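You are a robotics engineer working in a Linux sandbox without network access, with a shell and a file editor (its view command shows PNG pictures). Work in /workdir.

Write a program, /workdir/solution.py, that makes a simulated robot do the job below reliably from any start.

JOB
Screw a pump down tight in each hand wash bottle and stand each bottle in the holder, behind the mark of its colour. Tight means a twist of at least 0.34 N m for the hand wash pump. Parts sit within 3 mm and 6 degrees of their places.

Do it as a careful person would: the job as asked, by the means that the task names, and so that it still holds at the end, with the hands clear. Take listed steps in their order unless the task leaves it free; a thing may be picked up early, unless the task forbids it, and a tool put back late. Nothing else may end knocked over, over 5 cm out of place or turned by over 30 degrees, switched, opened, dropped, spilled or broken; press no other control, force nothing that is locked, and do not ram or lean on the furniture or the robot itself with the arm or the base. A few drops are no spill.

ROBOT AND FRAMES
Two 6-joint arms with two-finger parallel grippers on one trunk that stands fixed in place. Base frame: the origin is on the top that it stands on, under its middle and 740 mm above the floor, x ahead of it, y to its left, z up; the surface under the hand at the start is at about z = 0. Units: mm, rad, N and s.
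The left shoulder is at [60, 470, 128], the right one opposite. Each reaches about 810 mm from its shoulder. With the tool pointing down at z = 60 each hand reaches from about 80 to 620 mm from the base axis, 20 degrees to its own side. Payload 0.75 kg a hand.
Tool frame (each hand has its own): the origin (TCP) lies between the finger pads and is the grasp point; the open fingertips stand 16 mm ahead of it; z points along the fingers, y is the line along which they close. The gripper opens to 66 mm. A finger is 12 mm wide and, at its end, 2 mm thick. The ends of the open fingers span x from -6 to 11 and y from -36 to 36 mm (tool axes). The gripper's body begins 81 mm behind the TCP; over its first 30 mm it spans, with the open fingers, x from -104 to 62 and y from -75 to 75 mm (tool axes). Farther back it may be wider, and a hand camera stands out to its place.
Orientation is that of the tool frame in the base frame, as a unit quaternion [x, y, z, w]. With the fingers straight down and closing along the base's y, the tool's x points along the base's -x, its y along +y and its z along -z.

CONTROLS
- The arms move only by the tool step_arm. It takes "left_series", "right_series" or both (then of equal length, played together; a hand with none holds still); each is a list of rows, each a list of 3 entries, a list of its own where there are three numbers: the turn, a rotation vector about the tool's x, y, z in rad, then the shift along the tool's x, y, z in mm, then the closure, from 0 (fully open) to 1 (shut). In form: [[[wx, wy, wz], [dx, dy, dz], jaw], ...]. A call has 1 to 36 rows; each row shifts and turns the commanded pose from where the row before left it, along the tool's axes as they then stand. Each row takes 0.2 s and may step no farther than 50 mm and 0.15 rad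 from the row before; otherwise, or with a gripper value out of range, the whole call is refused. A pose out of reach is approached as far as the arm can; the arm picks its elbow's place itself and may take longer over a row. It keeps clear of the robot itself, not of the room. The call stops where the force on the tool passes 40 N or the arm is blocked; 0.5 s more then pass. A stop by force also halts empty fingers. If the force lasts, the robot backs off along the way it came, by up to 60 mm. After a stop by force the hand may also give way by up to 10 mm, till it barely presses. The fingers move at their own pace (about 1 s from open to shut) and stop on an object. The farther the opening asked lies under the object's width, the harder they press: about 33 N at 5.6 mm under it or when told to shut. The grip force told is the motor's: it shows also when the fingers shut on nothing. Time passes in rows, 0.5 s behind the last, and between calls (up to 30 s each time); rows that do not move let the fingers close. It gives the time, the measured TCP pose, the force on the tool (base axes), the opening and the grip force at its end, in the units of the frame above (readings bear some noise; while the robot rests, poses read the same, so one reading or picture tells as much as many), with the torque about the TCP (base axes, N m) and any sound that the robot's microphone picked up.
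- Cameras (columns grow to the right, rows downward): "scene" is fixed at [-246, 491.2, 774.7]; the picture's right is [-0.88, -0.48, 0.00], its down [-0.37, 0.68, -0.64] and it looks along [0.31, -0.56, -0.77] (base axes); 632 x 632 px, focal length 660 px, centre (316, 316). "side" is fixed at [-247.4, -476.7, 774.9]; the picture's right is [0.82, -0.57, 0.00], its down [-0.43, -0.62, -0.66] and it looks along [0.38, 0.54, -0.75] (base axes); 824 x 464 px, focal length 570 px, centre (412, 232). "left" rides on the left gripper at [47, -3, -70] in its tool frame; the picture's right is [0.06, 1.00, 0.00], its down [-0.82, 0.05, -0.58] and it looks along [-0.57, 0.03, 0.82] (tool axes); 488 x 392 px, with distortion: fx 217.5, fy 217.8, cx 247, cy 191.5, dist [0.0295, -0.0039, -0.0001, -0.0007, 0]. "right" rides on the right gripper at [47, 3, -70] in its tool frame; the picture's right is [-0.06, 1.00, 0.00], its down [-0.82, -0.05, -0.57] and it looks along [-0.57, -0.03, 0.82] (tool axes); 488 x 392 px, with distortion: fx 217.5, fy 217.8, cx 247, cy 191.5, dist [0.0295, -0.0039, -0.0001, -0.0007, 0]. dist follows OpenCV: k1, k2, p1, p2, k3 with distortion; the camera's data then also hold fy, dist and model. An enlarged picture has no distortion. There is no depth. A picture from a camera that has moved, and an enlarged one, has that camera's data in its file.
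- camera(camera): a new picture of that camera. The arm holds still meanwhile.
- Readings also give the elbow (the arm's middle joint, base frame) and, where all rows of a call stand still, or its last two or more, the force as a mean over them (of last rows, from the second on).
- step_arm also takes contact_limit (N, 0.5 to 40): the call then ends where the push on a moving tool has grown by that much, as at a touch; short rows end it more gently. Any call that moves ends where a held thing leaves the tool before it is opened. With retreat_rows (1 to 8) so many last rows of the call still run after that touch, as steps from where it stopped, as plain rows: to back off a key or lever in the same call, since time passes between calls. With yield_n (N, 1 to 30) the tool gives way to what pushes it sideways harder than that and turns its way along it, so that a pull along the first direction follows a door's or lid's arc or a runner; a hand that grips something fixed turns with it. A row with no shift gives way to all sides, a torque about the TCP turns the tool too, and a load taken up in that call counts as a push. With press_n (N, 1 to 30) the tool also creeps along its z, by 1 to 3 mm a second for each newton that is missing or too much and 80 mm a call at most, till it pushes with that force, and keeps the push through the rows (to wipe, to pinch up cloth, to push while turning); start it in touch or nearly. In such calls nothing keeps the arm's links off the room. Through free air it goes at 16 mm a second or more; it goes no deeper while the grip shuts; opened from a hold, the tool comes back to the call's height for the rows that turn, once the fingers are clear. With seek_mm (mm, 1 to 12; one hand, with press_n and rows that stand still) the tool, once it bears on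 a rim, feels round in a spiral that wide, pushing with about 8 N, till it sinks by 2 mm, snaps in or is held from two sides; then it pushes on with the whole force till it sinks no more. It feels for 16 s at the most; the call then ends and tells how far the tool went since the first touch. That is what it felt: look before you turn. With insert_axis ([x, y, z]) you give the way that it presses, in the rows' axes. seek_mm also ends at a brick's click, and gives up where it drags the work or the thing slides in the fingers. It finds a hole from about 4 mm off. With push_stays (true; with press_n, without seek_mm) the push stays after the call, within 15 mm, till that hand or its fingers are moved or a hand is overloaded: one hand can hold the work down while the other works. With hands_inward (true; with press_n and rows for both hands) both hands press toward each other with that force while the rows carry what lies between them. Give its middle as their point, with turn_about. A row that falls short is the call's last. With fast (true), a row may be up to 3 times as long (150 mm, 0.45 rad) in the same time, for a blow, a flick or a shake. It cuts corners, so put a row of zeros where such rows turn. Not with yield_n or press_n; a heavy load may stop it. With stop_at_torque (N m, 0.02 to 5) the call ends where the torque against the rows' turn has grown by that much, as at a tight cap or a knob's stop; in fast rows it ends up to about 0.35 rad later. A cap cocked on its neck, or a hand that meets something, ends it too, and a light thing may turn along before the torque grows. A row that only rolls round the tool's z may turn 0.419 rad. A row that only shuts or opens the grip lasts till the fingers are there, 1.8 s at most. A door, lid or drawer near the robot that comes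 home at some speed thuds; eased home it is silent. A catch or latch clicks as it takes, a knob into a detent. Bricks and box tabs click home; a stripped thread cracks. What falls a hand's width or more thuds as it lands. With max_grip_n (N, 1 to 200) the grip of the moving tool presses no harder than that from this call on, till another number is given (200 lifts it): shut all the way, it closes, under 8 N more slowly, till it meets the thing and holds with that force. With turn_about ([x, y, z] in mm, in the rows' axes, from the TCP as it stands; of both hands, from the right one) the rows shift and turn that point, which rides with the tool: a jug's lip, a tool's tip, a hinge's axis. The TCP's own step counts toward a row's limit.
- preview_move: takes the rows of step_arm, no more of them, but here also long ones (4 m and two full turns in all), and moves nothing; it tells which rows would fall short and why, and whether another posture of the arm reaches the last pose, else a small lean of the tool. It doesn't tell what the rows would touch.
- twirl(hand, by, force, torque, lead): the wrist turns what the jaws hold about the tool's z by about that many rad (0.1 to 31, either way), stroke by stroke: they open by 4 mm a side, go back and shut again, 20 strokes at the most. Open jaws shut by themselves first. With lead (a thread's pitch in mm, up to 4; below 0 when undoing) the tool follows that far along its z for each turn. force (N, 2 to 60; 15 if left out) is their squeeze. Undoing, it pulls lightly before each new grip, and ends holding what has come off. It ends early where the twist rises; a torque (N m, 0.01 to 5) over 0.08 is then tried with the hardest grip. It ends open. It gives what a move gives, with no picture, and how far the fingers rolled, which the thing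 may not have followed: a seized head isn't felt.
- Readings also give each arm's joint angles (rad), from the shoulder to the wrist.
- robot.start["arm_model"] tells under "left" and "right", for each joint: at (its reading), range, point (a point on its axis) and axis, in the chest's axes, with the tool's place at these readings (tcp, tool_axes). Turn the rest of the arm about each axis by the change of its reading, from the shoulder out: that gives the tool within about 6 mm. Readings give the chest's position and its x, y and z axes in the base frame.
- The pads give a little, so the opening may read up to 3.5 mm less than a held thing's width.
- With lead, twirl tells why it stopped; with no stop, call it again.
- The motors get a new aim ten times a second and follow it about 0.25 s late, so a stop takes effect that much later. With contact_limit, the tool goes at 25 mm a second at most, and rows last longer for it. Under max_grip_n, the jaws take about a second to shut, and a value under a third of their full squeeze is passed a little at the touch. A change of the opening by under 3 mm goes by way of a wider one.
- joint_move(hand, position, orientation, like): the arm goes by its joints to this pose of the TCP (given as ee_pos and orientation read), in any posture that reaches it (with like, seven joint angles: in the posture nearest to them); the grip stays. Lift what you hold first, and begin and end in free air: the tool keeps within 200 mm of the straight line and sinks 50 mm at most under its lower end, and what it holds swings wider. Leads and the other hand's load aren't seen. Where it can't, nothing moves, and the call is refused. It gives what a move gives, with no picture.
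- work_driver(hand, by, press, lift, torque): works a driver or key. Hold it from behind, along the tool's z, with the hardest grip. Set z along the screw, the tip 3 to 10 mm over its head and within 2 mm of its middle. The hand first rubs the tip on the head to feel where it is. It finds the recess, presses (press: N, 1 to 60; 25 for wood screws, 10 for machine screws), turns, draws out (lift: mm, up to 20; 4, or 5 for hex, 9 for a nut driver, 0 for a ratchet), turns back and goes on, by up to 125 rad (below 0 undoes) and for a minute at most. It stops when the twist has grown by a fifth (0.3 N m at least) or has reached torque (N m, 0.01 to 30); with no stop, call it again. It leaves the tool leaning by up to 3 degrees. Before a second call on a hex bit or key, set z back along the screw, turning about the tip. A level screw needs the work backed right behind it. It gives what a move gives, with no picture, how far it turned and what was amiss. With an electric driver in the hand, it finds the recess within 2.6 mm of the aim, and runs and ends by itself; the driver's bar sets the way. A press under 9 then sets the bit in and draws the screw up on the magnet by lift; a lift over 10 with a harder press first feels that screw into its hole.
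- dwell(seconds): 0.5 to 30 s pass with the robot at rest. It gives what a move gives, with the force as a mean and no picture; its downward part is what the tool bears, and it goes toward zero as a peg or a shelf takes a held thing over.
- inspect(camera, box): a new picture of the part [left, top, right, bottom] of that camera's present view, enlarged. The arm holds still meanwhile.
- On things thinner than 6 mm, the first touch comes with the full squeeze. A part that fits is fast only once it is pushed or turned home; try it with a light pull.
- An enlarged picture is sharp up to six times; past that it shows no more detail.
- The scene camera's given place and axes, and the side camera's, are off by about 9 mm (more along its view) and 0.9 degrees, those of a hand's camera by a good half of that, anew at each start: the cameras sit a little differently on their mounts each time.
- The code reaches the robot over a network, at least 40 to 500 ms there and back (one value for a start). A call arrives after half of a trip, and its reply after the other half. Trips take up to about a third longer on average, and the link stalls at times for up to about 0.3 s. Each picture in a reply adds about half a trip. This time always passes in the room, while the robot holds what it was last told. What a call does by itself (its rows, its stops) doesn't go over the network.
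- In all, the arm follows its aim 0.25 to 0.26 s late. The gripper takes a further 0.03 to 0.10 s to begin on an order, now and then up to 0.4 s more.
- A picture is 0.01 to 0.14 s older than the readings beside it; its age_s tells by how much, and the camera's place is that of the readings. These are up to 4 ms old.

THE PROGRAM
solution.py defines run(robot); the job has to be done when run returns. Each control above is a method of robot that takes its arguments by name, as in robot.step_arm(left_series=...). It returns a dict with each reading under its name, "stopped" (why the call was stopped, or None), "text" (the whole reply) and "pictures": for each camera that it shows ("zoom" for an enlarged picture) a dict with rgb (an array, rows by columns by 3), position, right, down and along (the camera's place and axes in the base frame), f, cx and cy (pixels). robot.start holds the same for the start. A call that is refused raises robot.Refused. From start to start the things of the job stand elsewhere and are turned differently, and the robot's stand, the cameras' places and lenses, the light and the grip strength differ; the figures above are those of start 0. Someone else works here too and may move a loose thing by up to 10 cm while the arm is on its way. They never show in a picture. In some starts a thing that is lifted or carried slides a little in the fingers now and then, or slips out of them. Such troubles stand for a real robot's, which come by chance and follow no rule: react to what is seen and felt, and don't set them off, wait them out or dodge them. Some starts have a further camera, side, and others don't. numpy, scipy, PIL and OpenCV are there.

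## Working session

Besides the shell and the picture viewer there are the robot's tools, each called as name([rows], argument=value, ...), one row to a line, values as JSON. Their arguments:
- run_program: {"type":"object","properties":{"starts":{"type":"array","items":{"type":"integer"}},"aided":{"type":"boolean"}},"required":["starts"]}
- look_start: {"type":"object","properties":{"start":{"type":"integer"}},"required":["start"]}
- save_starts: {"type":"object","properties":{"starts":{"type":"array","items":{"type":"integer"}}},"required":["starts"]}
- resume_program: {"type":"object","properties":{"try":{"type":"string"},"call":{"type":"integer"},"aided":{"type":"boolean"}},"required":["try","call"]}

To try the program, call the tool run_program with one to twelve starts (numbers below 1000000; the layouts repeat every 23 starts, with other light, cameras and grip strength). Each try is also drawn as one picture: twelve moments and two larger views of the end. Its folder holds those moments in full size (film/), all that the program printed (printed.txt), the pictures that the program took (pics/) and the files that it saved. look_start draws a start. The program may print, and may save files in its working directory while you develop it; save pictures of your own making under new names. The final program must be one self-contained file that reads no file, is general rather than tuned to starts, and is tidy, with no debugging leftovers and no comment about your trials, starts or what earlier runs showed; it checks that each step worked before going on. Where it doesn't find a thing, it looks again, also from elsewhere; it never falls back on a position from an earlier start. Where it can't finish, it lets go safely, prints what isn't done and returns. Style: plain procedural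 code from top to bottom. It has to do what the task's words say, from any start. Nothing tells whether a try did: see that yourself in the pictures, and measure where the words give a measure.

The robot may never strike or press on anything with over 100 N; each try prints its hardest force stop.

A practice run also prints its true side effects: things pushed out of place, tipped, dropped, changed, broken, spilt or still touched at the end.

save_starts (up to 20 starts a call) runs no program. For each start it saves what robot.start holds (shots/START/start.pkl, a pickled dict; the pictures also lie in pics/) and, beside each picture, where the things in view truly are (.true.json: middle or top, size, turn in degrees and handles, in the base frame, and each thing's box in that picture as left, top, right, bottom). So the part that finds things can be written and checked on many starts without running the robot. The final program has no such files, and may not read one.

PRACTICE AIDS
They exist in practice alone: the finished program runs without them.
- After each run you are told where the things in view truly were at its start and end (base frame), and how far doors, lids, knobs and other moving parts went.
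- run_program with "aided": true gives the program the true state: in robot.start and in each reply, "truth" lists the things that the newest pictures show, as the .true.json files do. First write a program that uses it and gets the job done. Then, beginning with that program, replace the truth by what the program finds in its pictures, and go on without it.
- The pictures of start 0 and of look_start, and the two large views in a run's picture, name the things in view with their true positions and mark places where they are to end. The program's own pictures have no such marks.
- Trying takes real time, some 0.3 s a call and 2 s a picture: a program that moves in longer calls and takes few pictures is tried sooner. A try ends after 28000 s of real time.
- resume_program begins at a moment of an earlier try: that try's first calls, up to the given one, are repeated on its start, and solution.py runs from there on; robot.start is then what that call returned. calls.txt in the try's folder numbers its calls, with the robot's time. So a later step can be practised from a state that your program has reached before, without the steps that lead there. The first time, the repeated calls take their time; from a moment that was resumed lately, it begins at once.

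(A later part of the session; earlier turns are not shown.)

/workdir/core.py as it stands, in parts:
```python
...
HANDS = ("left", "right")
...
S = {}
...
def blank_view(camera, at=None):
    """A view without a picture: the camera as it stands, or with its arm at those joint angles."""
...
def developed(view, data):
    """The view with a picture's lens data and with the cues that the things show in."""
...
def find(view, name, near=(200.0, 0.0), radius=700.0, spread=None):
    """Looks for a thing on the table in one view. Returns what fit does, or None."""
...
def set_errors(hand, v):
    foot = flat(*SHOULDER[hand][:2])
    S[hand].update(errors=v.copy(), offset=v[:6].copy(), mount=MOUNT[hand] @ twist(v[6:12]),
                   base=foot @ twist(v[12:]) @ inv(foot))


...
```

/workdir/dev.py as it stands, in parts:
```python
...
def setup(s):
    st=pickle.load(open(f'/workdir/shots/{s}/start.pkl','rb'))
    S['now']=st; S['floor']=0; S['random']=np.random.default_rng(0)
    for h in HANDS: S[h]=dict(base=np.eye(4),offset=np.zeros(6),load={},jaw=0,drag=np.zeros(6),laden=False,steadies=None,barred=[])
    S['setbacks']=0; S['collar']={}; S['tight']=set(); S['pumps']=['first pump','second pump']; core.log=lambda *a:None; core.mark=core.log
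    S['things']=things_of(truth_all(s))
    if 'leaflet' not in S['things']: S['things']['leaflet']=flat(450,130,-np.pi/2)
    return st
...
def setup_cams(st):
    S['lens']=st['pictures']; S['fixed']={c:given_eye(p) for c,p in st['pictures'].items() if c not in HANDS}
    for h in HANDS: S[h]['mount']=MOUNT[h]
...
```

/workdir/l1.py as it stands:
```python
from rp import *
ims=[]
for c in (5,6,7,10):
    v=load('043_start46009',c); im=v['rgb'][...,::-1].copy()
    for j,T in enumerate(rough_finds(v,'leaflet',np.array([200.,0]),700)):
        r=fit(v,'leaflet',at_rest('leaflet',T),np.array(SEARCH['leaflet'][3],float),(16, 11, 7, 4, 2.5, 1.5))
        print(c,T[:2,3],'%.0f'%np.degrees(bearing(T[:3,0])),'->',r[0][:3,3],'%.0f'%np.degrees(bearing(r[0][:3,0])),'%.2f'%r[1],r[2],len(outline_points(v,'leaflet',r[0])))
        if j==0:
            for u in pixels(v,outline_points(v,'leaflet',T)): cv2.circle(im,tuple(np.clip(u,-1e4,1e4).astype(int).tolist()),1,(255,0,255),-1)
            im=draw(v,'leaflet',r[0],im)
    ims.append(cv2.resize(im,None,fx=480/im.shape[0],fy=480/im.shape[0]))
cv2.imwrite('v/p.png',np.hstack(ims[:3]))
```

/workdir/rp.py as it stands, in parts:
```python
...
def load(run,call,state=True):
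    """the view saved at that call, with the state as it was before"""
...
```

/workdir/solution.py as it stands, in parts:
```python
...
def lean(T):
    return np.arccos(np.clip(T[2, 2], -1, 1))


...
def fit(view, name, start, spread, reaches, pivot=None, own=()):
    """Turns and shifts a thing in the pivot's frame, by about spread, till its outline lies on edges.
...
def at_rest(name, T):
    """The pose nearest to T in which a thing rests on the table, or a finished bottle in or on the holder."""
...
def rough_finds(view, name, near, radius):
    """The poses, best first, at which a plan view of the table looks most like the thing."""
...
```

```bash
cd /workdir; cat src/65_look.py; cat src/30_move.py; cat x_dev.py rp.py
```

```text
# ---------------------------------------------------------------- looking about

BOTTLES = ("blue bottle", "purple bottle")
PUMPS = ("first pump", "second pump")
# The share of a thing's outline that has to show for a look from afar to count.
PLAIN = 0.73


def near_hand(point):
    return "left" if point[1] > 0 else "right"


def park(hand):
    """Takes a hand high up to its own side, its camera toward the middle of the table."""
    side = -SENSE[hand]
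    travel(hand, ik(hand, frame([210, side * 380, 340], [0, -side * 0.2, -1], [0, side, 0]))[0])


def viewpoints(hand, target, distances, slopes, margin, count=500):
    """Rows of joint angles from which the hand's camera has the target above its fingers."""
    random, poses = S["random"], []
    for _ in range(count):
        slope, roll = random.uniform(*slopes), random.uniform(-np.pi, np.pi)
        back = np.cos(slope) * heading(random.uniform(-np.pi, np.pi)) + np.sin(slope) * UP
        aim = frame(target + random.uniform(*distances) * back, -back, heading(roll))
        poses.append(aim @ pose(rot([-random.uniform(0.25, 0.45), random.uniform(-0.2, 0.2), 0]), 0))
    Q = ik(hand, np.array(poses) @ inv(S[hand]["mount"]))
    Q = Q[slack(hand, Q) > 0.08]
    return Q[clearance(hand, Q) > margin] if len(Q) else Q


def share_in_view(view, name):
    return visible(view, outline_points(view, name, S["things"][name], 8), [name]).mean()


def glance(cameras, names):
    """Notes roughly where those of the things are that are still missing."""
    for camera in cameras:
        if all(name in S["things"] for name in names):
            return
        view = picture(camera)
        for name in names:
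            found = None if name in S["things"] else find(view, name)
            if found:
                S["things"][name] = found[0]


def sweep(names, misled=0):
    """Looks for things with the cameras as they stand, then from ever new places, till each is roughly found.

    misled tells how often a rough find has proved false; so many of the standing cameras are left out.
    """
    glance([*S["fixed"], *HANDS][misled:], names)
    for hand in HANDS * 6:
        if all(name in S["things"] for name in names):
            return
        park(OTHER[hand])
        target = np.array([S["random"].uniform(0, 400), -SENSE[hand] * S["random"].uniform(0, 400), 0])
        Q = viewpoints(hand, target, (400, 480), (1.0, 1.57), 60)
        Q = Q[chain(hand, Q)[0][:, 2, 3] > 320] if len(Q) else Q
        if len(Q):
            travel(hand, Q[np.abs(Q - angles(hand)).sum(1).argmin()])
        glance([hand], names)
    missing = [name for name in names if name not in S["things"]]
    if missing:
        raise Trouble("not found: " + ", ".join(missing))


def refind(view, name, least):
    """A thing's pose near where it was, if a view shows at least that share of its outline; else None."""
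    T = S["things"][name]
    found = match(view, name, T)
    if not found or found[1] < 0.8:
        other = find(view, name, T[:2, 3], 150)
        plain = other and other[1] * other[2] > 0.5 * len(outline_points(view, name, other[0]))
        if plain and (not found or other[1] > found[1]):
            found = other
    log("   refind", view["camera"], name, found and (found[0][:3, 3] - T[:3, 3], found[1], found[2]))
    return found[0] if found and found[1] > least else None


def recheck(view, names, least=0.0):
    """Brings the places of things up to date from a hand's view. Returns those that it found."""
    names = [name for name in names if name in S["things"] and share_in_view(view, name) > 0.55]
    found = {name: refind(view, name, least) for name in names}
    found = {name: T for name, T in found.items() if T is not None}
    S["things"].update(found)
    return set(found)


def examine(name):
    """Takes a hand's camera to where it sees a thing well, and notes the thing's place. Returns that hand."""
    tried = []
    for attempt in range(6):
        sweep([name], attempt)
        T = S["things"][name]
        hand = near_hand(T[:3, 3])
        park(OTHER[hand])
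        target = corners(name, T, 0).mean(0)
        distances = (430, 560) if name == "leaflet" else (230, 330)
        Q = viewpoints(hand, target, distances, (0.5 if name == "leaflet" else 0.8, 1.3), 45)
        Q = [q for q in Q if all(np.abs(q - old).max() > 0.6 for old in tried)]
        Q = sorted(Q, key=lambda q: np.abs(q - angles(hand)).sum())[:40]
        if Q:
            tried.append(max(Q, key=lambda q: min(share_in_view(blank_view(hand, q), name), 0.95)))
            travel(hand, tried[-1])
            if recheck(picture(hand), [name]):
                return hand
        del S["things"][name]
    raise Trouble(f"the {name} was not found")


def note_collar(view, bottle, height):
    """Notes the height and the nozzle's way of the pump in a bottle. Returns its pose, or None if none shows."""
    T = moved(nozzle_found(view, S["things"][bottle], height), height * UP)
    T, share, *_ = best_fit(view, "pump top", T, [0.04, 0.04, 0.1, 2.5, 2.5, 3], own=[bottle])
    log("collar", T[:3, 3], T[:3, 2], share, _[0])
    if share < 0.65 or abs(T[2, 3] - ON_NECK) > 14:
        return None
    S["things"][bottle], S["collar"][bottle] = levelled(T), T[2, 3]
    return T


def confirm(names):
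    """Makes sure of the places of things. A bottle or a pump has to be seen by the hand on its side."""
    sweep(names)
    sure = set()
    for hand in HANDS:
        wanted = [name for name in names if near_hand(S["things"][name][:3, 3]) == hand
                  or kind(name) not in BALLS and name not in sure]
        sure |= recheck(picture(hand), wanted, PLAIN)
    for name in names:
        if name not in sure:
            examine(name)


def take_stock():
    """Makes sure which bottles have a pump in them, and so how many pumps lie about."""
    for bottle in BOTTLES:
        if bottle not in S["tight"]:
            S["collar"].pop(bottle, None)
            hand = examine(bottle)
            note_collar(picture(hand, corners(bottle, S["things"][bottle], 45)), bottle, ON_NECK + 3)
            park(hand)
    loose = PUMPS[len(S["collar"]):]
    if len(loose) != len(S["pumps"]):
        S["things"] = {name: T for name, T in S["things"].items() if name not in PUMPS}
        S["pumps"] = list(loose)


def survey():
    """Makes sure of the place of every thing."""
    for hand in HANDS:
        park(hand)
    S["floor"] = 120.0
    confirm(["leaflet", "holder"])
    if S["setbacks"]:
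        take_stock()
    confirm([*BOTTLES, *S["pumps"]])
    for hand in HANDS:
        park(hand)
    S["floor"] = 0.0


def align(camera):
    """Corrects a fixed camera's pose, so that it shows the things where the hands' cameras do."""
    view, points, seen = picture(camera), [], []
    for name, T in S["things"].items():
        found = find(view, name, T[:2, 3], 70)
        if found:
            X = apply(inv(found[0]), outline_points(view, name, found[0], 12))
            X = X * [0, 0, 1] if kind(name) in ("pump", "bottle") else X
            points.append(apply(T, X))
            seen.append(pixels(view, apply(found[0], X)))

    def misses(d):
        uv = pixels(dict(view, eye=view["eye"] @ twist(d)), np.vstack(points))
        return np.r_[(uv - np.vstack(seen)).ravel(), d / [0.005, 0.005, 0.005, 3, 3, 5]]

    if len(points) >= 3:
        S["fixed"][camera] = view["eye"] @ twist(least_squares(misses, np.zeros(6), loss="soft_l1").x)
        S["aligned"].append(camera)


def watch():
    """Looks, without moving, whether someone has shifted a thing, and notes its new place."""
    left = [name for name in S["things"] if not any(name in S[hand]["load"] or name == S[hand]["steadies"]
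                                                    for hand in HANDS)]
    for camera in [*HANDS, *S["aligned"]]:
        names = [name for name in left if share_in_view(blank_view(camera), name) > 0.7]
        view = picture(camera) if names else None
        for name in names:
            T = refind(view, name, PLAIN)
            if T is not None:
                left.remove(name)
                if np.linalg.norm((T - where(name))[:2, 3]) > (35 if name == "leaflet" else 14):
                    log("MOVED", name, T[:3, 3])
                    S["things"][name] = T


def calibrate():
    """Shows the holder to both hands in many postures, and learns from that how the arms are off."""
    sightings, good, era = [], {hand: [] for hand in HANDS}, 0
    for turn in range(10):
        hand = HANDS[turn % 2]
        if min(len(seen) for seen in good.values()) >= 9:
            return
        park(OTHER[hand])
        distances, margin = ((260, 360), 60) if len(good[hand]) < 3 else ((190, 320), 35)
        Q = viewpoints(hand, S["things"]["holder"][:3, 3], distances, (0.75, 1.57), margin)[:60]
        Q = [q for q in Q if share_in_view(blank_view(hand, q), "holder") > 0.9]
        chosen = []
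        while len(chosen) < min(5, len(Q)):
            chosen.append(Q[cdist(Q, good[hand] + chosen + [angles(hand)]).min(1).argmax()])
        while chosen:
            travel(hand, chosen.pop(cdist(chosen, [angles(hand)]).argmin()), margin=margin)
            view, holder = picture(hand), S["things"]["holder"]
            loose = [0.1] * 3 + [30] * 3
            found = match(view, "holder", holder, loose)
            if not found or found[1] < 0.9:
                found = find(view, "holder", holder[:2, 3], 170, loose)
            if not found:
                continue
            if np.linalg.norm(found[0][:2, 3] - holder[:2, 3]) > (70, 40, 25, 15, 10)[min(len(good[hand]), 4)]:
                era += 1
            sightings.append(sighting(view, found[0], found[3], era))
            misfit = solve_arms(sightings)
            good = {h: [s["angles"] for s, m in zip(sightings, misfit) if s["hand"] == h and m < 3] for h in HANDS}
            log("cal", hand, era, found[1], found[0][:3, 3] - holder[:3, 3], misfit.max())
    raise Trouble("the arms could not be measured against the holder")


# ---------------------------------------------------------------- moving the soft joints

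# How far each joint trails its command through friction.
FRICTION = np.array([4.0, 9.0, 8.5, 4.0, 2.5, 5.0]) * 1e-3


def sag(hand, Q):
    """How far the shoulder and the elbow come to rest below their commands."""
    T, elbow, wrist = chain(hand, Q)
    out = np.c_[np.cos(SENSE[hand] * Q[:, 0]), np.sin(SENSE[hand] * Q[:, 0])]
    e, w, t = (((P - SHOULDER[hand])[:, :2] * out).sum(1) for P in (elbow, wrist, T[:, :3, 3]))
    load = 0.35 * S[hand]["laden"]
    forearm = (1.25 + load) * (w - e) + (0.38 + load) * (t - w)
    drop = np.zeros_like(Q)
    drop[:, 1] = 2.4e-5 * ((2.25 + load) * e + forearm)
    drop[:, 2] = 2.6e-5 * forearm
    return drop


def rest_command(hand):
    """The command under which the arm would rest where it is now."""
    q = motor_angles(hand)
    return q - sag(hand, q[None])[0]


def step(hand, rows, **options):
    S["now"] = S["robot"].step_arm(**{hand + "_series": rows}, **options)
    return S["now"]["stopped"]


def follow(hand, Q, **options):
    """Runs through rows of true joint angles, one in 0.2 s. Returns why it stopped, or None."""
    arm = S[hand]
    Q = np.atleast_2d(Q) - arm["offset"]
    last, commands = motor_angles(hand), [arm["command"]]
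    for q, drop in zip(Q, sag(hand, Q)):
        arm["drag"] = np.clip(arm["drag"] + 4 * (q - last), -FRICTION, FRICTION)
        commands.append(q - drop + arm["drag"])
        last = q
    T = chain(hand, np.array(commands))[0]
    rows = []
    for a, b in zip(T, T[1:]):
        d = untwist(inv(a) @ b)
        n = int(max(np.linalg.norm(d[:3]) / 0.145, np.linalg.norm(d[3:]) / 49)) + 1
        for k in range(n):
            shift = rot(-d[:3] * k / n) @ d[3:] / n
            rows.append([(d[:3] / n).tolist(), shift.tolist(), arm["jaw"]])
    for i in range(0, len(rows), 36):
        stopped = step(hand, rows[i:i + 36], **options)
        if stopped:
            arm["command"], arm["drag"] = rest_command(hand), np.zeros(6)
            return stopped
    arm["command"] = commands[-1]
    return None


def paced(hand, Q, speed):
    """Rows along a path of joint angles, at speed mm a row, with a soft start and stop."""
    Q = np.array(Q)
    T = chain(hand, Q)[0]
    length = np.maximum(np.linalg.norm(np.diff(T[:, :3, 3], axis=0), axis=1),
                        260 * np.abs(np.diff(Q, axis=0)).max(1))
    along = np.r_[0, np.cumsum(length + 1e-9)]
    n = int(np.ceil(along[-1] / speed)) + 3
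    k = np.arange(n)
    s = np.cumsum(np.minimum(1, np.minimum((k + 1) / 2.5, ((n - k) / 4) ** 1.5)))
    return np.array([np.interp(s / s[-1] * along[-1], along, column) for column in Q.T]).T


def line(hand, A, B):
    """Joint angles along the straight line from one tool pose to another."""
    d = untwist(inv(A) @ B)
    n = int(max(np.linalg.norm(d[:3]) / 0.06, np.linalg.norm(d[3:]) / 10)) + 2
    return ik(hand, [A @ twist(d * t) for t in np.linspace(0, 1, n)])


def settle(hand, q, within=1.0):
    """Nudges an arm in free air till its TCP is that near to where the joint angles put it."""
    for _ in range(4):
        error = angles(hand) - q
        miss = np.linalg.norm(tool(hand)[:3, 3] - fk(hand, q)[:3, 3])
        if S.get('verbose'): log('  settle',hand,tool(hand)[:3,3]-fk(hand,q)[:3,3],error*1000,*ft(hand))
        if miss < within and np.abs(error).max() < 0.02:
            return
        if miss > 2.5 or np.abs(error).max() > 0.02:
            S[hand]["command"] = S[hand]["command"] + 0.8 * error
        stopped = follow(hand, [q, q])
        if stopped:
            raise Trouble(f"the {hand} arm was stopped near where it is sent: {stopped}")
    if np.linalg.norm(tool(hand)[:3, 3] - fk(hand, q)[:3, 3]) > 4 + 3 * within:
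        if "robot's body" in S["now"]["text"]:
            S[hand]["barred"].append(q)
        raise Trouble(f"the {hand} arm does not get to where it is sent")


def slide(hand, T, speed=10, within=None, **options):
    """Moves the tool along a straight line. Returns why it stopped, or None."""
    Q = line(hand, tool(hand), T)
    if slack(hand, Q).min() < least_slack(hand):
        raise Trouble(f"a pose is out of the {hand} arm's reach")
    stopped = follow(hand, paced(hand, Q, speed), **options)
    if within and not stopped:
        settle(hand, Q[-1], within)
    return stopped


def set_jaws(hand, opening, **options):
    """Opens or shuts the fingers, and returns the opening that they come to."""
    S[hand]["jaw"] = max(1 - opening / OPEN, 0.0)
    still = [[0, 0, 0], [0, 0, 0], S[hand]["jaw"]]
    step(hand, [still], **options)
    for _ in range(4):
        before = width(hand)
        step(hand, [still])
        if abs(width(hand) - before) < 0.4:
            break
    return width(hand)



import pickle,sys,time,traceback
np.set_printoptions(precision=2,suppress=True,linewidth=200)
def log(*a):
    with open('log.txt','a') as f: print('%6.1f'%S['now'].get('time_s',0),'#%d'%CALLS[0],*[fmt(x) for x in a],file=f)
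def fmt(x):
    if isinstance(x,(tuple,list)): return '('+' '.join(fmt(y) for y in x)+')'
    if isinstance(x,np.ndarray) and x.shape==(4,4): return str(untwist(x))
    if isinstance(x,float): return '%.2f'%x
    return str(x)
def save_state(name='state.pkl'):
    pickle.dump({k:v for k,v in S.items() if k not in ('robot','failures')},open(name,'wb'))
def mark(text):
    if 'robot' in S: save_state('s%d.pkl'%CALLS[0])
    log('MARK',text,'cpu %.0f'%time.process_time(),{n:(T[:3,3].round(1).tolist()) for n,T in S['things'].items()})
CALLS=[0]
class Counting:
    def __init__(s,r): s.r=r; s.start=r.start; s.Refused=r.Refused
    def __getattr__(s,k):
        f=getattr(s.r,k)
        def g(**kw):
            r=f(**kw); CALLS[0]+=1
            if r.get('stopped'): log('   STOP',r['stopped'])
            known=('time_s','left_','right_','chest','left joints allow','right joints allow','stops so far')
            extra=[l for l in r.get('text','').split('\n') if l and not l.startswith(known)]
            if extra and k=='step_arm': log('   TEXT',str(extra)[:300])
            return r
        return g
def load_state(robot,path,calls=0):
    S.update(pickle.load(open(path,'rb'))); S['robot']=Counting(robot); S['failures']=(Trouble,robot.Refused); CALLS[0]=calls
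    if 'left_ee_pos' in robot.start: S['now']=robot.start
def ft(hand):
    n=S['now']; return 'F',np.array(n.get(hand+'_mean force',n[hand+'_contact_force'])),'M',np.array(n[hand+'_torque']),'w',n[hand+'_grip_width'],n[hand+'_grip_force']
def snap(*cams):
    for c in cams:
        if c in S['lens']: S['robot'].camera(camera=c)
_picture=picture
def picture(camera,points=None):
    v=_picture(camera,points)
    pickle.dump(dict({k:x for k,x in v.items() if k not in ('rgb','light','white','blue','purple')},state={k:S[k] for k in ('things','collar','tight','now','left','right')}),open('v%d.pkl'%CALLS[0],'wb'))
    return v
_let_go=let_go
def let_go():
    log('Trouble:',sys.exc_info()[1],'@','>'.join(f.name for f in traceback.extract_tb(sys.exc_info()[2])[1:])); mark('trouble'); _let_go(); mark('let go')
_run=run
def run(robot):
    _run(Counting(robot)); mark('end')
from dev import *
import glob,os,re
def plog(*a): print(*a)
core.log=plog; core.mark=lambda *a:None
def load(run,call,state=True):
    """the view saved at that call, with the state as it was before"""
    run=sorted(glob.glob('/workdir/runs/'+run+'*'))[0]
    calls=sorted(int(os.path.basename(f)[1:-4]) for f in glob.glob(run+'/v*.pkl'))
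    pics=sorted([f for f in glob.glob(run+'/pics/*.png') if not os.path.basename(f).startswith('000')],key=lambda f:int(os.path.basename(f).split('_')[0]))
    v=pickle.load(open(f'{run}/v{call}.pkl','rb'))
    f=pics[calls.index(call)+len(pics)-len(calls)]
    v['rgb']=cv2.imread(f)[...,::-1].copy()
    view=developed(v,v); view['file']=f
    if state:
        S.setdefault('floor',0); S.setdefault('random',np.random.default_rng(0)); S.update(v['state']); [S[h].setdefault('barred',[]) for h in HANDS]
    return view
def state(run,call):
    run=sorted(glob.glob('/workdir/runs/'+run+'*'))[0]
    S.update(pickle.load(open(f'{run}/s{call}.pkl','rb')))
```

```bash
cd /workdir; for r in 043_start46017 043_start46019; do echo == $r; grep -E -A6 " over " runs/$r/log.txt | grep -v refind | cut -c1-200 | head -40; done
```

```text
== 043_start46017
 743.6 #379 over [-0.33  1.01 24.76] F [ 2.   6.2 -2. ] M [-0.05  0.    0.01] w 29.90 32.70
 746.4 #380 into [-0.09  1.25 13.64] F [ 3.   8.5 -0.5] M [-0.03  0.03 -0.04] w 29.90 32.90
 746.4 #381 in hand blue bottle [-0.   -0.03  0.03  0.04 -0.03 -0.05] [211.87  77.19  20.68] 0.91 134 F [ 3.   8.5 -0.5] M [-0.03  0.03 -0.04] w 29.90 32.90
 751.5 #383 down [-1.19 -1.5   0.77] F [-0.9 -5.5 -0.5] M [-0.14 -0.17  0.04] w 29.90 32.80
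 757.1 #387 sight right blue bottle ([210.43  75.87   7.5 ] [-0.24  0.18  0.5 ] 0.85 173)
 757.1 #387 MARK stood blue bottle cpu 46 {'leaflet': [476.4, 28.7, -0.1], 'holder': [213.5, 28.1, 0.3], 'blue bottle': [210.4, 75.9, 7.5], 'purple bottle': [55.3, 196.1, 0.0]}
 757.1 #387 SHIFT purple bottle left [226.63 -17.93   7.  ] 41.00 True [  0.     3.14   0.     0.     0.   114.17]
--
 800.3 #412 over [ 0.24 -1.87 26.13] F [ 1.4 -2.7 -1.9] M [-0.03  0.   -0.01] w 29.90 33.20
 803.1 #413 into [ 0.92 -1.37 17.45] F [ 1.1 -5.2 -1.1] M [ 0.   -0.01 -0.02] w 29.90 33.20
 803.1 #414 in hand purple bottle [-0.02  0.    0.07 -0.03  0.03  0.02] [227.62 -19.31  24.43] 0.87 140 F [ 1.1 -5.2 -1.1] M [ 0.   -0.01 -0.02] w 29.90 33.20
 809.5 #416 down [ 0.3  -2.48 16.89] F [-2.2  3.2 13.8] M [ 0.14 -0.04 -0.01] w 29.90 32.60
 814.6 #420 sight left purple bottle ([225.85 -18.31   7.58] [-2.06  3.47  0.58] 0.90 183)
 814.6 #420 MARK stood purple bottle cpu 52 {'leaflet': [476.4, 28.7, -0.1], 'holder': [213.5, 28.1, 0.3], 'blue bottle': [210.4, 75.9, 7.5], 'purple bottle': [225.9, -18.3, 7.6]}
== 043_start46019
 872.6 #441 over [-0.59  0.2  26.67] F [ 1.1  4.3 -1.2] M [-0.01  0.05  0.05] w 29.80 33.40
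 875.4 #442 into [-0.67  1.24 16.66] F [ 0.9  2.2 -1.9] M [-0.01  0.03  0.  ] w 29.80 33.20
 875.4 #443 in hand blue bottle [ 0.05 -0.11 -0.03  0.1  -0.03 -0.16] [203.52  66.78  23.81] 0.88 133 F [ 0.9  2.2 -1.9] M [-0.01  0.03  0.  ] w 29.80 33.20
 882.0 #445 down [ 0.62  5.56 17.33] F [-1.6 -4.5 13.1] M [-0.15 -0.02  0.01] w 29.80 33.00
 887.2 #449 sight right blue bottle ([203.16  65.26   7.52] [-0.98 -7.08  0.52] 0.90 172)
 887.2 #449 MARK stood blue bottle cpu 57 {'holder': [192.8, 18.9, -0.1], 'leaflet': [412.5, 37.3, 0.2], 'blue bottle': [203.2, 65.3, 7.5], 'purple bottle': [115.6, 240.7, 0.0]}
 887.2 #449 SHIFT purple bottle left [193.21 -28.91   7.  ] 41.00 True [ -3.13   0.    -0.24  -1.05   0.   113.46]
--
 935.2 #474 over [ 0.41  0.36 24.7 ] F [ 1.4 -5.6 -0.7] M [0.02 0.02 0.02] w 30.10 33.00
 937.8 #475 into [ 2.99 -0.65 18.48] F [0.  0.5 2.8] M [ 0.02  0.01 -0.05] w 30.10 32.90
 937.8 #476 in hand purple bottle [ 0.1   0.13 -0.06  0.1  -0.03 -0.09] [196.36 -29.92  25.59] 0.89 121 F [0.  0.5 2.8] M [ 0.02  0.01 -0.05] w 30.10 32.90
 941.2 #481 in hand purple bottle [-0.17 -0.21  0.14 -0.09 -0.05  0.06] [194.56 -28.67  37.22] 0.88 122 F [-1.1  3.5 -3.2] M [ 0.   -0.02 -0.01] w 30.10 32.80
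 945.5 #482 over [-0.4  -0.25 25.  ] F [ 1.4 -2.7 -0.7] M [ 0.09 -0.02  0.05] w 30.10 32.90
 948.1 #483 into [ 0.32 -0.87 18.  ] F [ 0.6 -1.   4.2] M [0.21 0.15 0.03] w 30.10 32.60
 948.1 #484 in hand purple bottle [ 0.12 -0.01 -0.13  0.    0.04  0.02] [193.68 -29.78  24.98] 0.86 121 F [ 0.6 -1.   4.2] M [0.21 0.15 0.03] w 30.10 32.60
 951.1 #490 in hand purple bottle [-0.11  0.05  0.09  0.03 -0.03 -0.03] [192.97 -27.15  30.95] 0.87 122 F [-0.8  1.6 -3.7] M [-0.02 -0.07 -0.03] w 30.10 32.80
 960.9 #495 over [-0.86 -2.76 25.14] F [-0.4  3.7 -2.9] M [ 0.02 -0.03 -0.03] w 30.10 33.30
 963.5 #496 into [ 1.33 -3.82 20.36] F [-0.3  1.   9.2] M [ 0.33  0.17 -0.02] w 30.10 33.00
 963.5 #497 in hand purple bottle [-0.   -0.19 -0.03  0.    0.01 -0.07] [194.55 -32.35  27.43] 0.87 122 F [-0.3  1.   9.2] M [ 0.33  0.17 -0.02] w 30.10 33.00
 966.9 #502 in hand purple bottle [-0.03  0.05  0.06 -0.01 -0.04  0.08] [193.33 -28.87  33.75] 0.88 122 F [ 0.4 -0.4 -3.9] M [-0.03 -0.05  0.04] w 30.10 32.30
 976.0 #507 over [ 1.98  3.45 23.53] F [ 0.1 -1.3 -3.4] M [ 0.02  0.01 -0.08] w 30.10 32.60
 978.5 #508 into [ 1.48  0.32 16.9 ] F [0.6 0.5 8. ] M [0.33 0.01 0.01] w 30.10 33.00
 978.5 #509 in hand purple bottle [ 0.05 -0.15 -0.11  0.02  0.04 -0.04] [194.72 -28.33  23.93] 0.87 122 F [0.6 0.5 8. ] M [0.33 0.01 0.01] w 30.10 33.00
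 985.2 #511 down [ 0.52 -6.27 17.28] F [-2.6  8.7 15.9] M [ 0.    0.2  -0.07] w 30.10 32.70
 990.4 #515 sight left purple bottle ([193.26 -29.27   7.91] [-1.98  5.32  0.91] 0.82 240)
 990.4 #515 MARK stood purple bottle cpu 68 {'holder': [192.8, 18.9, -0.1], 'leaflet': [412.5, 37.3, 0.2], 'blue bottle': [203.2, 65.3, 7.5], 'purple bottle': [193.3, -29.3, 7.9]}
```

```bash
cd /workdir; OPENBLAS_NUM_THREADS=1 python3 l1.py; grep -h -E " into " runs/04[0-3]*/log.txt | cut -c1-150 | awk '{print}' | sort -k6 -n | tail -25
```

```text
5 [375.  60.] -94 -> [372.56  54.43  -1.1 ] -96 0.54 120 120
5 [371.  32.] -94 -> [376.31  47.45  -2.3 ] -94 0.40 120 120
5 [375.  88.] -94 -> [375.53  94.15  -1.72] -95 0.18 120 120
5 [371.   4.] -94 -> [361.31   0.09  -0.85] -94 0.29 120 120
6 [ 483. -176.] -42 -> [ 482.83 -178.24    0.08] -41 0.33 118 120
6 [ 503. -192.] -39 -> [ 506.34 -198.78    0.19] -41 0.34 115 120
6 [ 463. -156.] -42 -> [ 467.9  -165.64    0.18] -41 0.35 120 120
6 [ 523. -208.] -39 -> [ 542.1  -229.82    0.59] -41 0.37 110 120
7 [395.  24.] -94 -> [396.55  31.6   -0.73] -93 0.52 98 120
7 [395.  52.] -94 -> [397.05  44.92   0.49] -93 0.44 101 120
7 [391. -20.] -94 -> [391.58 -53.61   0.65] -93 0.62 85 120
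7 [391. -48.] -94 -> [391.37 -61.19  -0.1 ] -93 0.69 86 120
10 [ 419. -380.] -71 -> [ 429.94 -372.81   -0.03] -68 0.31 120 120
10 [ 411. -356.] -71 -> [ 422.08 -350.26    0.02] -68 0.31 120 120
10 [ 427. -404.] -71 -> [ 437.1  -397.88   -0.01] -68 0.30 120 120
10 [ 403. -332.] -71 -> [ 413.73 -327.05    0.01] -69 0.31 120 120
 787.0 #424 into [-0.   -0.59 14.46] F [ 0.8 -1.7  0.8] M [0.06 0.01 0.01] w 29.90 33.20
 801.9 #410 into [-1.09 -0.28 14.54] F [ 2.3 -5.4 -0.9] M [-0.05 -0.07 -0.03] w 29.90 33.00
 802.5 #484 into [-0.07 -1.35 14.66] F [ 1.7 -7.3 -0.1] M [0.06 0.04 0.06] w 30.60 20.30
 811.0 #446 into [-0.02  0.9  14.86] F [ 0.3 -1.3 -0.1] M [0.   0.03 0.05] w 29.90 33.10
 795.5 #425 into [-0.3   0.14 14.88] F [-0.1 -0.3  0. ] M [0.05 0.02 0.03] w 29.80 33.20
 706.9 #440 into [-0.29 -1.16 14.93] F [-0.4 -0.7 -0.7] M [ 0.07 -0.01  0.02] w 30.20 21.30
 883.0 #466 into [-0.8  -0.36 14.93] F [ 1.4  0.5 -0.8] M [0.   0.03 0.02] w 29.90 33.40
 739.9 #417 into [-0.19 -0.65 14.98] F [ 1.4  7.3 -1. ] M [-0.05  0.   -0.01] w 30.20 29.70
 729.9 #439 into [-0.37  1.67 15.08] F [-0.6  2.  -3.9] M [-0.01  0.   -0.05] w 29.80 33.20
 766.3 #472 into [-0.55 -0.74 15.08] F [ 0.3 -5.9 -1. ] M [0.08 0.   0.06] w 29.90 29.20
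 767.5 #422 into [-0.26 -0.56 15.15] F [ 0.1 -0.1 -1.3] M [-0.04  0.04 -0.01] w 29.70 33.50
 808.5 #449 into [-0.12 -1.46 15.2 ] F [ 1.1 -1.4  0.3] M [0.03 0.04 0.05] w 29.70 33.10
 902.3 #468 into [-1.26 -1.25 15.31] F [ 1.6  6.1 -0.8] M [-0.1   0.   -0.03] w 29.80 32.60
 836.9 #489 into [-1.97 -0.6  15.63] F [ 2.6 -6.8 -0.5] M [0.11 0.01 0.02] w 30.10 33.20
 837.5 #491 into [-0.09 -0.56 16.3 ] F [ 2.  -6.  -0.2] M [ 0.03 -0.02 -0.04] w 29.90 27.70
1023.7 #500 into [-2.93 -1.43 16.44] F [-0.1 -1.1  0.3] M [0.07 0.04 0.01] w 29.80 26.90
 810.7 #453 into [-0.47  0.7  16.51] F [ 0.9  3.7 -0.8] M [-0.02 -0.01  0.02] w 30.00 22.40
 875.4 #442 into [-0.67  1.24 16.66] F [ 0.9  2.2 -1.9] M [-0.01  0.03  0.  ] w 29.80 33.20
 958.0 #490 into [-1.24  0.3  16.85] F [-0.5 -0.3 -0.3] M [ 0.03  0.05 -0.02] w 30.00 20.20
 713.4 #426 into [-0.94  0.77 17.2 ] F [ 1.6  5.6 -0.4] M [-0.03  0.05 -0.04] w 30.00 29.30
 701.1 #425 into [-0.7   0.79 17.21] F [ 1.3  2.6 -1.3] M [0.05 0.01 0.05] w 30.00 29.50
 823.4 #438 into [-0.22 -0.18 17.21] F [ 0.1 -0.5 -0.5] M [ 0.05 -0.01  0.05] w 29.70 33.20
 956.8 #583 into [-1.78  4.06 17.36] F [ 0.5  1.5 -2.2] M [ 0.02 -0.02 -0.03] w 29.80 32.90
 959.6 #465 into [-1.71  1.36 17.37] F [2.6 7.4 2. ] M [-0.1  -0.02  0.01] w 30.00 26.40
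 946.5 #458 into [-2.37 -0.92 17.68] F [ 0.7 -1.7 -0.6] M [0.02 0.   0.  ] w 29.90 28.30
```

```bash
cd /workdir; cp solution.py dev_043.py; cp -r src old/src_043; cat > l2.py <<'E'
from rp import *
import sys
for c in (5,7):
    v=load('043_start46009',c)
    T=rough_finds(v,'leaflet',np.array([200.,0]),700)[0]
    for sp in ([0.02,0.02,0.1,25,25,3],[0.04,0.04,0.1,25,25,10],[0.04,0.04,0.1,25,25,25],[0.08,0.08,0.1,40,40,40]):
      for reaches in ((16,11,7,4,2.5,1.5),(24,20,16,13,11,7,4,2.5,1.5)):
        r=fit(v,'leaflet',at_rest('leaflet',T),np.array(sp,float),reaches)
        print(c,sp,reaches[0],r[0][:3,3].round(1),'lean %.1f'%np.degrees(lean(r[0])),'%.2f'%r[1],r[2])
E
OPENBLAS_NUM_THREADS=1 python3 l2.py; head -30 runs/043_start46009/log.txt | cut -c1-200; cat runs/043_start46009/printed.txt | head
```

```text
5 [0.02, 0.02, 0.1, 25, 25, 3] 16 [372.6  54.4  -1.1] lean 1.9 0.54 120
5 [0.02, 0.02, 0.1, 25, 25, 3] 24 [372.6  54.4  -1.1] lean 1.9 0.54 120
5 [0.04, 0.04, 0.1, 25, 25, 10] 16 [391.9  66.4 -20.6] lean 3.2 0.91 120
5 [0.04, 0.04, 0.1, 25, 25, 10] 24 [391.9  66.4 -20.6] lean 3.2 0.91 120
5 [0.04, 0.04, 0.1, 25, 25, 25] 16 [396.9  71.6 -30. ] lean 2.4 1.00 120
5 [0.04, 0.04, 0.1, 25, 25, 25] 24 [396.8  71.6 -30. ] lean 2.4 1.00 120
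5 [0.08, 0.08, 0.1, 40, 40, 40] 16 [397.5  72.2 -30.9] lean 2.4 1.00 120
5 [0.08, 0.08, 0.1, 40, 40, 40] 24 [397.5  72.2 -30.9] lean 2.4 1.00 120
7 [0.02, 0.02, 0.1, 25, 25, 3] 16 [396.6  31.6  -0.7] lean 0.4 0.52 98
7 [0.02, 0.02, 0.1, 25, 25, 3] 24 [396.5  31.6  -0.7] lean 0.4 0.52 98
7 [0.04, 0.04, 0.1, 25, 25, 10] 16 [396.9  26.6  -4. ] lean 1.3 0.57 100
7 [0.04, 0.04, 0.1, 25, 25, 10] 24 [396.9  26.6  -4. ] lean 1.3 0.58 100
7 [0.04, 0.04, 0.1, 25, 25, 25] 16 [397.1  25.6  -5. ] lean 1.5 0.57 100
7 [0.04, 0.04, 0.1, 25, 25, 25] 24 [397.1  25.6  -5. ] lean 1.5 0.57 100
7 [0.08, 0.08, 0.1, 40, 40, 40] 16 [396.6  18.2  -7.5] lean 4.2 0.61 100
7 [0.08, 0.08, 0.1, 40, 40, 40] 24 [396.6  18.1  -7.5] lean 4.2 0.61 100
  87.3 #49 Trouble: not found: leaflet @ work>sweep
  87.3 #49 MARK trouble cpu 7 {'holder': [127.8, -47.1, -0.5]}
  91.4 #51 MARK let go cpu 7 {'holder': [127.8, -47.1, -0.5]}
 169.2 #102 Trouble: not found: leaflet @ work>sweep
 169.2 #102 MARK trouble cpu 13 {'holder': [127.8, -47.1, -0.5]}
 171.6 #103 MARK let go cpu 13 {'holder': [127.8, -47.1, -0.5]}
 237.0 #143 cal left 0 1.00 [-7.13 11.22  9.15] 0.05
 241.2 #145 cal left 0 1.00 [-1.82 -6.93  1.08] 0.28
 248.6 #148 cal left 0 1.00 [-1.24 -1.    0.47] 0.85
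 254.1 #150 cal left 0 1.00 [-2.25  1.04 -1.44] 0.96
 259.4 #153 cal left 0 1.00 [-0.48  1.22  1.07] 1.72
 273.2 #158 cal right 0 1.00 [-12.82   8.8    1.61] 1.71
 276.4 #160 cal right 0 1.00 [-0.88  2.    0.04] 1.74
 283.4 #162 cal right 0 1.00 [-1.73 -3.82  0.04] 1.77
 298.7 #165 cal right 0 0.99 [-0.85  0.45 -0.58] 1.78
 303.6 #167 cal right 0 1.00 [-0.06 -0.27  0.18] 1.78
 317.5 #172 cal left 0 1.00 [ 0.15  0.21 -0.12] 1.79
 323.3 #175 cal left 0 0.99 [ 0.31 -0.85 -0.15] 1.91
 330.1 #179 cal left 0 0.99 [0.54 0.22 0.01] 1.87
 333.9 #181 cal left 0 1.00 [-0.15 -0.09  0.37] 1.76
 341.6 #183 cal left 0 0.99 [0.22 0.08 0.31] 1.71
 351.2 #186 cal right 0 0.99 [0.04 0.74 0.21] 1.71
 354.9 #188 cal right 0 0.99 [-0.15  0.16 -0.09] 1.71
 360.4 #191 cal right 0 1.00 [0.3  0.16 0.14] 1.71
 364.1 #193 cal right 0 0.98 [0.26 0.01 0.03] 1.71
 367.1 #195 cal right 0 0.98 [ 0.07 -0.28  0.72] 1.71
 372.7 #197    refind left leaflet ([-35.56 -68.37   0.64] 0.87 103)
 372.7 #197    refind left holder ([-3.19 -0.41  0.21] 0.99 358)
 372.7 #198    refind right holder ([ 2.43  1.02 -0.14] 1.00 358)
 376.4 #201    refind right blue bottle ([11.81 10.77 -0.05] 0.82 141)
Trouble: not found: leaflet
Trouble: not found: leaflet
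Both pumps are tight and both bottles stand in the holder.
```

```bash
cd /workdir; grep MARK runs/043_start46009/log.txt | tail -1 | cut -c1-300; grep -n -i leaflet src/40_room.py src/70_plan.py; ls shots | wc -l; ls runs/043_start46009 | head -20; cat dev.py; sed -n 1,60p src/40_room.py
```

```text
1039.8 #647 MARK end cpu 83 {'holder': [146.1, -35.6, 0.1], 'leaflet': [393.8, 61.7, 0.9], 'blue bottle': [127.5, 6.4, 7.0], 'purple bottle': [169.8, -73.3, 7.0]}
src/40_room.py:18:LEAFLET_HALF = np.array([210.0, 97.0, 133.0])
src/40_room.py:19:LEAFLET_FACE = unit([0.0, -265.0, 160.0])
src/40_room.py:64:    """Distances of points from the wall, the robot's mast and all behind it, its feet, the holder and the leaflet."""
src/40_room.py:75:    for name, half in (("holder", HOLDER_HALF), ("leaflet", LEAFLET_HALF)):
src/40_room.py:79:            if name == "leaflet":
src/40_room.py:80:                gap = np.maximum(gap, (L + [0, half[1], 0]) @ LEAFLET_FACE)
40
calls.txt
film
film.png
log.txt
pics
printed.txt
s102.pkl
s103.pkl
s226.pkl
s292.pkl
s400.pkl
s447.pkl
s49.pkl
s51.pkl
s556.pkl
s603.pkl
s642.pkl
s647.pkl
solution.py
v10.pkl
import json,pickle,sys,time
from core import *
import core
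np.set_printoptions(precision=2,suppress=True,linewidth=170)
def truth_all(s):
    T={}
    for c in ('scene','side','left','right'):
        try: t=json.load(open(f'/workdir/shots/{s}/pics/000_{c}.true.json'))['things']
        except Exception: continue
        for x in t: T[(x['name'],tuple(x['centre']))]=x
    return list(T.values())
def lying_pump(x):
    d=heading(np.radians(x['yaw']+90)); side=np.cross(d,UP)
    nx=np.cos(.3)*side-np.sin(.3)*UP
    return frame(np.array(x['centre'])-36*d-14.5*nx,-d,nx)
def things_of(tr):
    W={}
    b=sorted([x for x in tr if 'bottle' in x['name'] and 'holder' not in x['name']],key=lambda x:x['centre'][1])
    for x,c in zip(b,COLOURS): W[c+' bottle']=flat(*x['centre'][:2])
    for i,x in enumerate(sorted([x for x in tr if 'pump' in x['name']],key=lambda x:x['centre'][1])): W[('first','second')[i]+' pump']=lying_pump(x)
    for x in tr:
        for k in('holder','leaflet'):
            if k in x['name']: W[k]=flat(*x['centre'][:2],np.radians(x['yaw']))
    return W
def setup(s):
    st=pickle.load(open(f'/workdir/shots/{s}/start.pkl','rb'))
    S['now']=st; S['floor']=0; S['random']=np.random.default_rng(0)
    for h in HANDS: S[h]=dict(base=np.eye(4),offset=np.zeros(6),load={},jaw=0,drag=np.zeros(6),laden=False,steadies=None,barred=[])
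    S['setbacks']=0; S['collar']={}; S['tight']=set(); S['pumps']=['first pump','second pump']; core.log=lambda *a:None; core.mark=core.log
    S['things']=things_of(truth_all(s))
    if 'leaflet' not in S['things']: S['things']['leaflet']=flat(450,130,-np.pi/2)
    return st
MOUNT0={'left':frame([47.3,-2.9,-70.8],[-0.574,0.035,0.818],[0.0605,0.998,0]),'right':frame([47.2,2.6,-70.4],[-0.574,-0.034,0.818],[-0.06,0.998,0])}
def setup_cams(st):
    S['lens']=st['pictures']; S['fixed']={c:given_eye(p) for c,p in st['pictures'].items() if c not in HANDS}
    for h in HANDS: S[h]['mount']=MOUNT[h]
def draw(view,name,T,im=None,k=1,reach=1.5,own=()):
    if im is None: im=cv2.resize(view['rgb'][...,::-1].copy(),None,fx=k,fy=k,interpolation=cv2.INTER_CUBIC)
    E=edges(view,name,T,reach,own)
    for e,u in zip(E,pixels(view,apply(T,E[:,:3]))):
        good=e[7]>.3 and abs((u-e[5:7])@e[3:5])<max(.9*e[8],1)
        cv2.circle(im,tuple((np.clip((u+.5)*k-.5,-1e4,1e4)*16).astype(int).tolist()),14,(0,255,0) if good else (0,0,255),-1,cv2.LINE_AA,4)
    return im
# ---------------------------------------------------------------- keeping clear

# Balls (x, y, z, radius) that cover the gripper's body, a bottle and a pump in their own frames.
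# A bottle's frame is at its foot. A pump's is amid its collar, z to the head and x along the nozzle.
BALLS = {
    "gripper": [(x, y, -90, 20) for x in (-8, 10) for y in (-58, -29, 0, 29, 58)]
    + [(52, 0, -86, 12), (48, 0, -100, 14), (0, 0, -125, 32), (0, 0, -165, 35), (0, 0, -200, 38),
       (-42, 0, -122, 20), (-80, 10, -122, 27), (-80, -10, -122, 27), (-98, 0, -126, 15)],
    "bottle": [(18 * np.cos(a), 18 * np.sin(a), 12, 12) for a in np.arange(6) * np.pi / 3]
    + [(0, 0, 36, 31), (0, 0, 66, 31), (0, 0, 100, 16)],
    "pump": [(0, 0, 0, 17), (0, 0, 22, 13), (18, 0, 25, 8), (36, 0, 23, 8), (0, 0, -22, 8),
             (0, 0, -38, 5), (1, 0, -53, 4), (2, 0, -68, 4), (3, 0, -83, 4), (4, 0, -97, 4)],
}
FINGER = [(1, 2, 11, 5), (1, 4, 0, 7), (1, 9, -14, 11), (-9, 14, -30, 11), (9, 14, -30, 11),
          (-16, 18, -46, 12), (16, 18, -46, 12), (-21, 20, -61, 12), (21, 20, -61, 12)]
ARM_BALLS = 11
HOLDER_HALF = np.array([95.0, 50.0, 14.0])
LEAFLET_HALF = np.array([210.0, 97.0, 133.0])
LEAFLET_FACE = unit([0.0, -265.0, 160.0])


def kind(name):
    return name.split()[-1]


def placed(T, name):
    """The balls (x, y, z, radius) of a thing at T; those of a bottle include the pump that is in it."""
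    balls = np.array(BALLS[kind(name)], float)
    if name in S["collar"]:
        balls = np.r_[balls, np.add(BALLS["pump"][:4], [0, 0, S["collar"][name], 0])]
    return np.c_[apply(T, balls[:, :3]), balls[:, 3]]


def ball_gap(a, b):
    return (cdist(a[:, :3], b[:, :3]) - a[:, 3:] - b[:, 3]).min()


def where(name):
    """A thing's pose, also while it is carried."""
    for hand in HANDS:
        if name in S[hand]["load"]:
            return tool(hand) @ S[hand]["load"][name]
    return S["things"][name]


def arm_balls(hand, Q, opening=OPEN, loaded=True):
    """Centres (for each row of joint angles) and radii of balls that cover an arm and its load."""
    T, elbow, wrist = chain(hand, Q)
    fingers = [(x, side * (opening / 2 + y), z, r) for x, y, z, r in FINGER for side in (-1, 1)]
    loads = [placed(held, name) for name, held in S[hand]["load"].items() if loaded]
    balls = np.vstack([fingers, BALLS["gripper"], *loads])
    P = balls[:, :3] @ T[:, :3, :3].transpose(0, 2, 1) + T[:, None, :3, 3]
    upper = SHOULDER[hand] + np.linspace(0.5, 1, 4)[:, None] * (elbow - SHOULDER[hand])[:, None]
    fore = elbow[:, None] + np.linspace(0.1, 0.9, 7)[:, None] * (wrist - elbow)[:, None]
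    return np.concatenate([P, upper, fore], 1), np.r_[balls[:, 3], [50] * 4, [36] * 7]


def beyond(D):
    """The distance from a solid, given how far points lie outside each pair of its faces."""
    return np.linalg.norm(np.maximum(D, 0), axis=-1) + np.minimum(D.max(-1), 0)
```

```bash
cd /workdir; cat > l3.py <<'E'
from dev import *
import os,sys
starts=sorted(int(x) for x in os.listdir('shots'))[int(sys.argv[1])::2]
for s in starts:
    st=setup(s); 
    for h in HANDS: set_errors(h,np.zeros(18))
    setup_cams(st); true=S['things']['leaflet']; S['things']={}
    out=[]
    for cam in [*S['fixed'],*HANDS]:
        v=developed(blank_view(cam),st['pictures'][cam])
        o=cam[:2]+':'
        for sp in (None,[0.04,0.04,0.1,25,25,20]):
            f=find(v,'leaflet',spread=sp)
            o+=' -' if not f else ' %.0f/%.0f(%.2f)'%(np.linalg.norm((f[0]-true)[:2,3]),f[0][2,3],f[1])
        out.append(o)
    print(s,' | '.join(out),flush=True)
E
(OPENBLAS_NUM_THREADS=1 python3 l3.py 0 > p1.out 2>&1 &  OPENBLAS_NUM_THREADS=1 python3 l3.py 1 > p2.out 2>&1; wait); cat p1.out p2.out
```

```text
0 sc: 19/0(0.82) 39/-17(0.96) | si: - - | le: 8/5(0.82) 3/-15(0.73) | ri: - -
2 sc: 23/-1(0.76) 24/-8(0.74) | si: 5/0(0.81) 12/-16(0.89) | le: - 15/-16(0.98) | ri: - -
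4 sc: 4/-1(1.00) 2/-3(1.00) | si: 20/0(0.80) 25/-21(1.00) | le: 22/-6(0.78) 24/-11(0.92) | ri: - -
6 sc: 12/-2(0.84) 15/-3(1.00) | si: 6/-1(0.72) 14/-20(0.99) | le: - - | ri: - -
8 sc: 29/-0(0.91) 29/-0(0.90) | si: 15/-0(0.83) 13/-15(0.94) | le: - - | ri: - -
10 sc: 20/-0(0.95) 5/-14(1.00) | si: 21/-1(0.88) 23/-1(0.92) | le: - - | ri: - -
12 sc: 25/-0(0.79) 42/-11(1.00) | si: 9/-1(0.86) 25/-9(1.00) | le: - - | ri: - -
14 sc: 11/-1(0.81) 16/-12(0.99) | si: 4/0(0.91) 15/-13(0.95) | le: - - | ri: - 28/-1(0.74)
16 sc: 15/-0(0.86) 23/-7(0.96) | si: - - | le: 31/-6(0.84) 26/-3(0.73) | ri: 17/-4(0.99) 17/-4(0.99)
18 sc: 25/-2(0.80) 32/-5(1.00) | si: 14/-3(0.91) 19/-5(0.98) | le: - - | ri: - -
20 sc: - - | si: 8/-1(0.80) 15/-12(1.00) | le: 4/-1(0.99) 4/-1(0.99) | ri: - -
22 sc: 7/0(0.78) 12/-11(1.00) | si: - 12/-14(1.00) | le: - - | ri: - -
24 sc: - 26/-30(0.89) | si: 10/-1(0.87) 30/-19(0.85) | le: - - | ri: 12/2(0.93) -
26 sc: 69/0(0.72) 25/27(0.98) | si: 11/0(0.80) 17/-16(0.92) | le: 9/-0(0.96) 10/-1(0.97) | ri: 11/-2(0.93) 11/-2(0.93)
28 sc: 4/0(0.99) 5/2(0.99) | si: - - | le: - - | ri: - -
30 sc: 107/0(0.73) 99/-16(1.00) | si: 78/-1(0.88) 72/-9(1.00) | le: - - | ri: - -
32 sc: 9/-0(1.00) 9/-0(1.00) | si: 5/0(0.84) 9/-11(1.00) | le: - - | ri: - -
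34 sc: 11/0(0.72) 9/-13(0.96) | si: 21/-0(0.86) 16/-15(0.95) | le: 15/-5(0.89) 15/-5(0.94) | ri: - -
36 sc: - 10/-14(1.00) | si: - - | le: 6/-2(1.00) 5/-2(1.00) | ri: - -
38 sc: 116/-3(0.94) 119/-5(1.00) | si: 86/-2(0.79) 82/-5(1.00) | le: - - | ri: - -
1 sc: - - | si: 12/-2(0.96) 13/-4(0.96) | le: 16/-0(1.00) 17/-2(1.00) | ri: - 14/-13(0.74)
3 sc: 16/0(0.79) 10/-14(0.90) | si: - 21/-13(0.93) | le: 9/-0(0.99) 10/-2(0.99) | ri: 2/-7(0.97) 2/-8(0.96)
5 sc: 21/-2(0.93) 19/5(0.96) | si: - - | le: - - | ri: - -
7 sc: - - | si: - - | le: - - | ri: - -
9 sc: 26/1(0.87) 37/-10(0.94) | si: 13/-0(0.86) 24/-8(0.95) | le: - - | ri: - -
11 sc: 32/-5(0.82) 27/-16(0.91) | si: 25/-2(0.76) 10/-28(0.88) | le: 15/-8(0.70) 12/-8(0.80) | ri: - 19/-23(1.00)
13 sc: 46/-0(0.77) 44/-2(0.77) | si: 31/1(0.99) 33/0(0.99) | le: - - | ri: - -
15 sc: 24/-0(0.99) 26/-2(0.99) | si: 9/-0(0.75) 25/-26(0.99) | le: - - | ri: - -
17 sc: 34/-3(0.85) 36/-8(1.00) | si: 7/-1(0.96) 11/-6(0.96) | le: 1/2(0.95) 2/5(0.98) | ri: - -
19 sc: 16/-0(0.80) 16/-20(0.93) | si: - 14/-15(0.84) | le: - - | ri: - -
21 sc: 29/0(0.94) 31/1(0.99) | si: 21/-0(0.80) 23/-6(0.97) | le: - - | ri: - -
23 sc: 27/-0(0.84) 26/-1(0.84) | si: 19/-0(0.79) 21/-7(0.86) | le: - - | ri: - -
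25 sc: 13/0(0.77) 25/-11(0.86) | si: 21/-0(0.80) 24/-4(0.98) | le: 23/0(0.82) 24/0(0.82) | ri: 50/-8(0.73) 49/-9(0.73)
27 sc: 18/0(0.72) 18/-21(0.93) | si: 12/-1(0.95) 32/-21(0.91) | le: 22/-7(0.86) 23/-7(0.86) | ri: - -
29 sc: 29/-0(0.96) 30/0(0.96) | si: 7/-1(0.96) 10/-2(1.00) | le: - - | ri: - -
31 sc: 8/0(0.81) 17/-8(0.96) | si: 12/-1(0.76) 6/-12(0.94) | le: - - | ri: - -
33 sc: 21/-0(0.91) 25/-29(1.00) | si: 23/-1(0.95) 24/-2(0.96) | le: - - | ri: - -
35 sc: - - | si: 12/-1(0.77) 26/-13(1.00) | le: 18/-9(1.00) 19/-10(1.00) | ri: - -
37 sc: - - | si: - 11/-20(1.00) | le: - - | ri: - -
39 sc: 8/-1(0.84) 19/-10(0.95) | si: 13/-1(0.87) 19/-4(1.00) | le: 30/-3(0.88) 30/-3(0.84) | ri: - -
```

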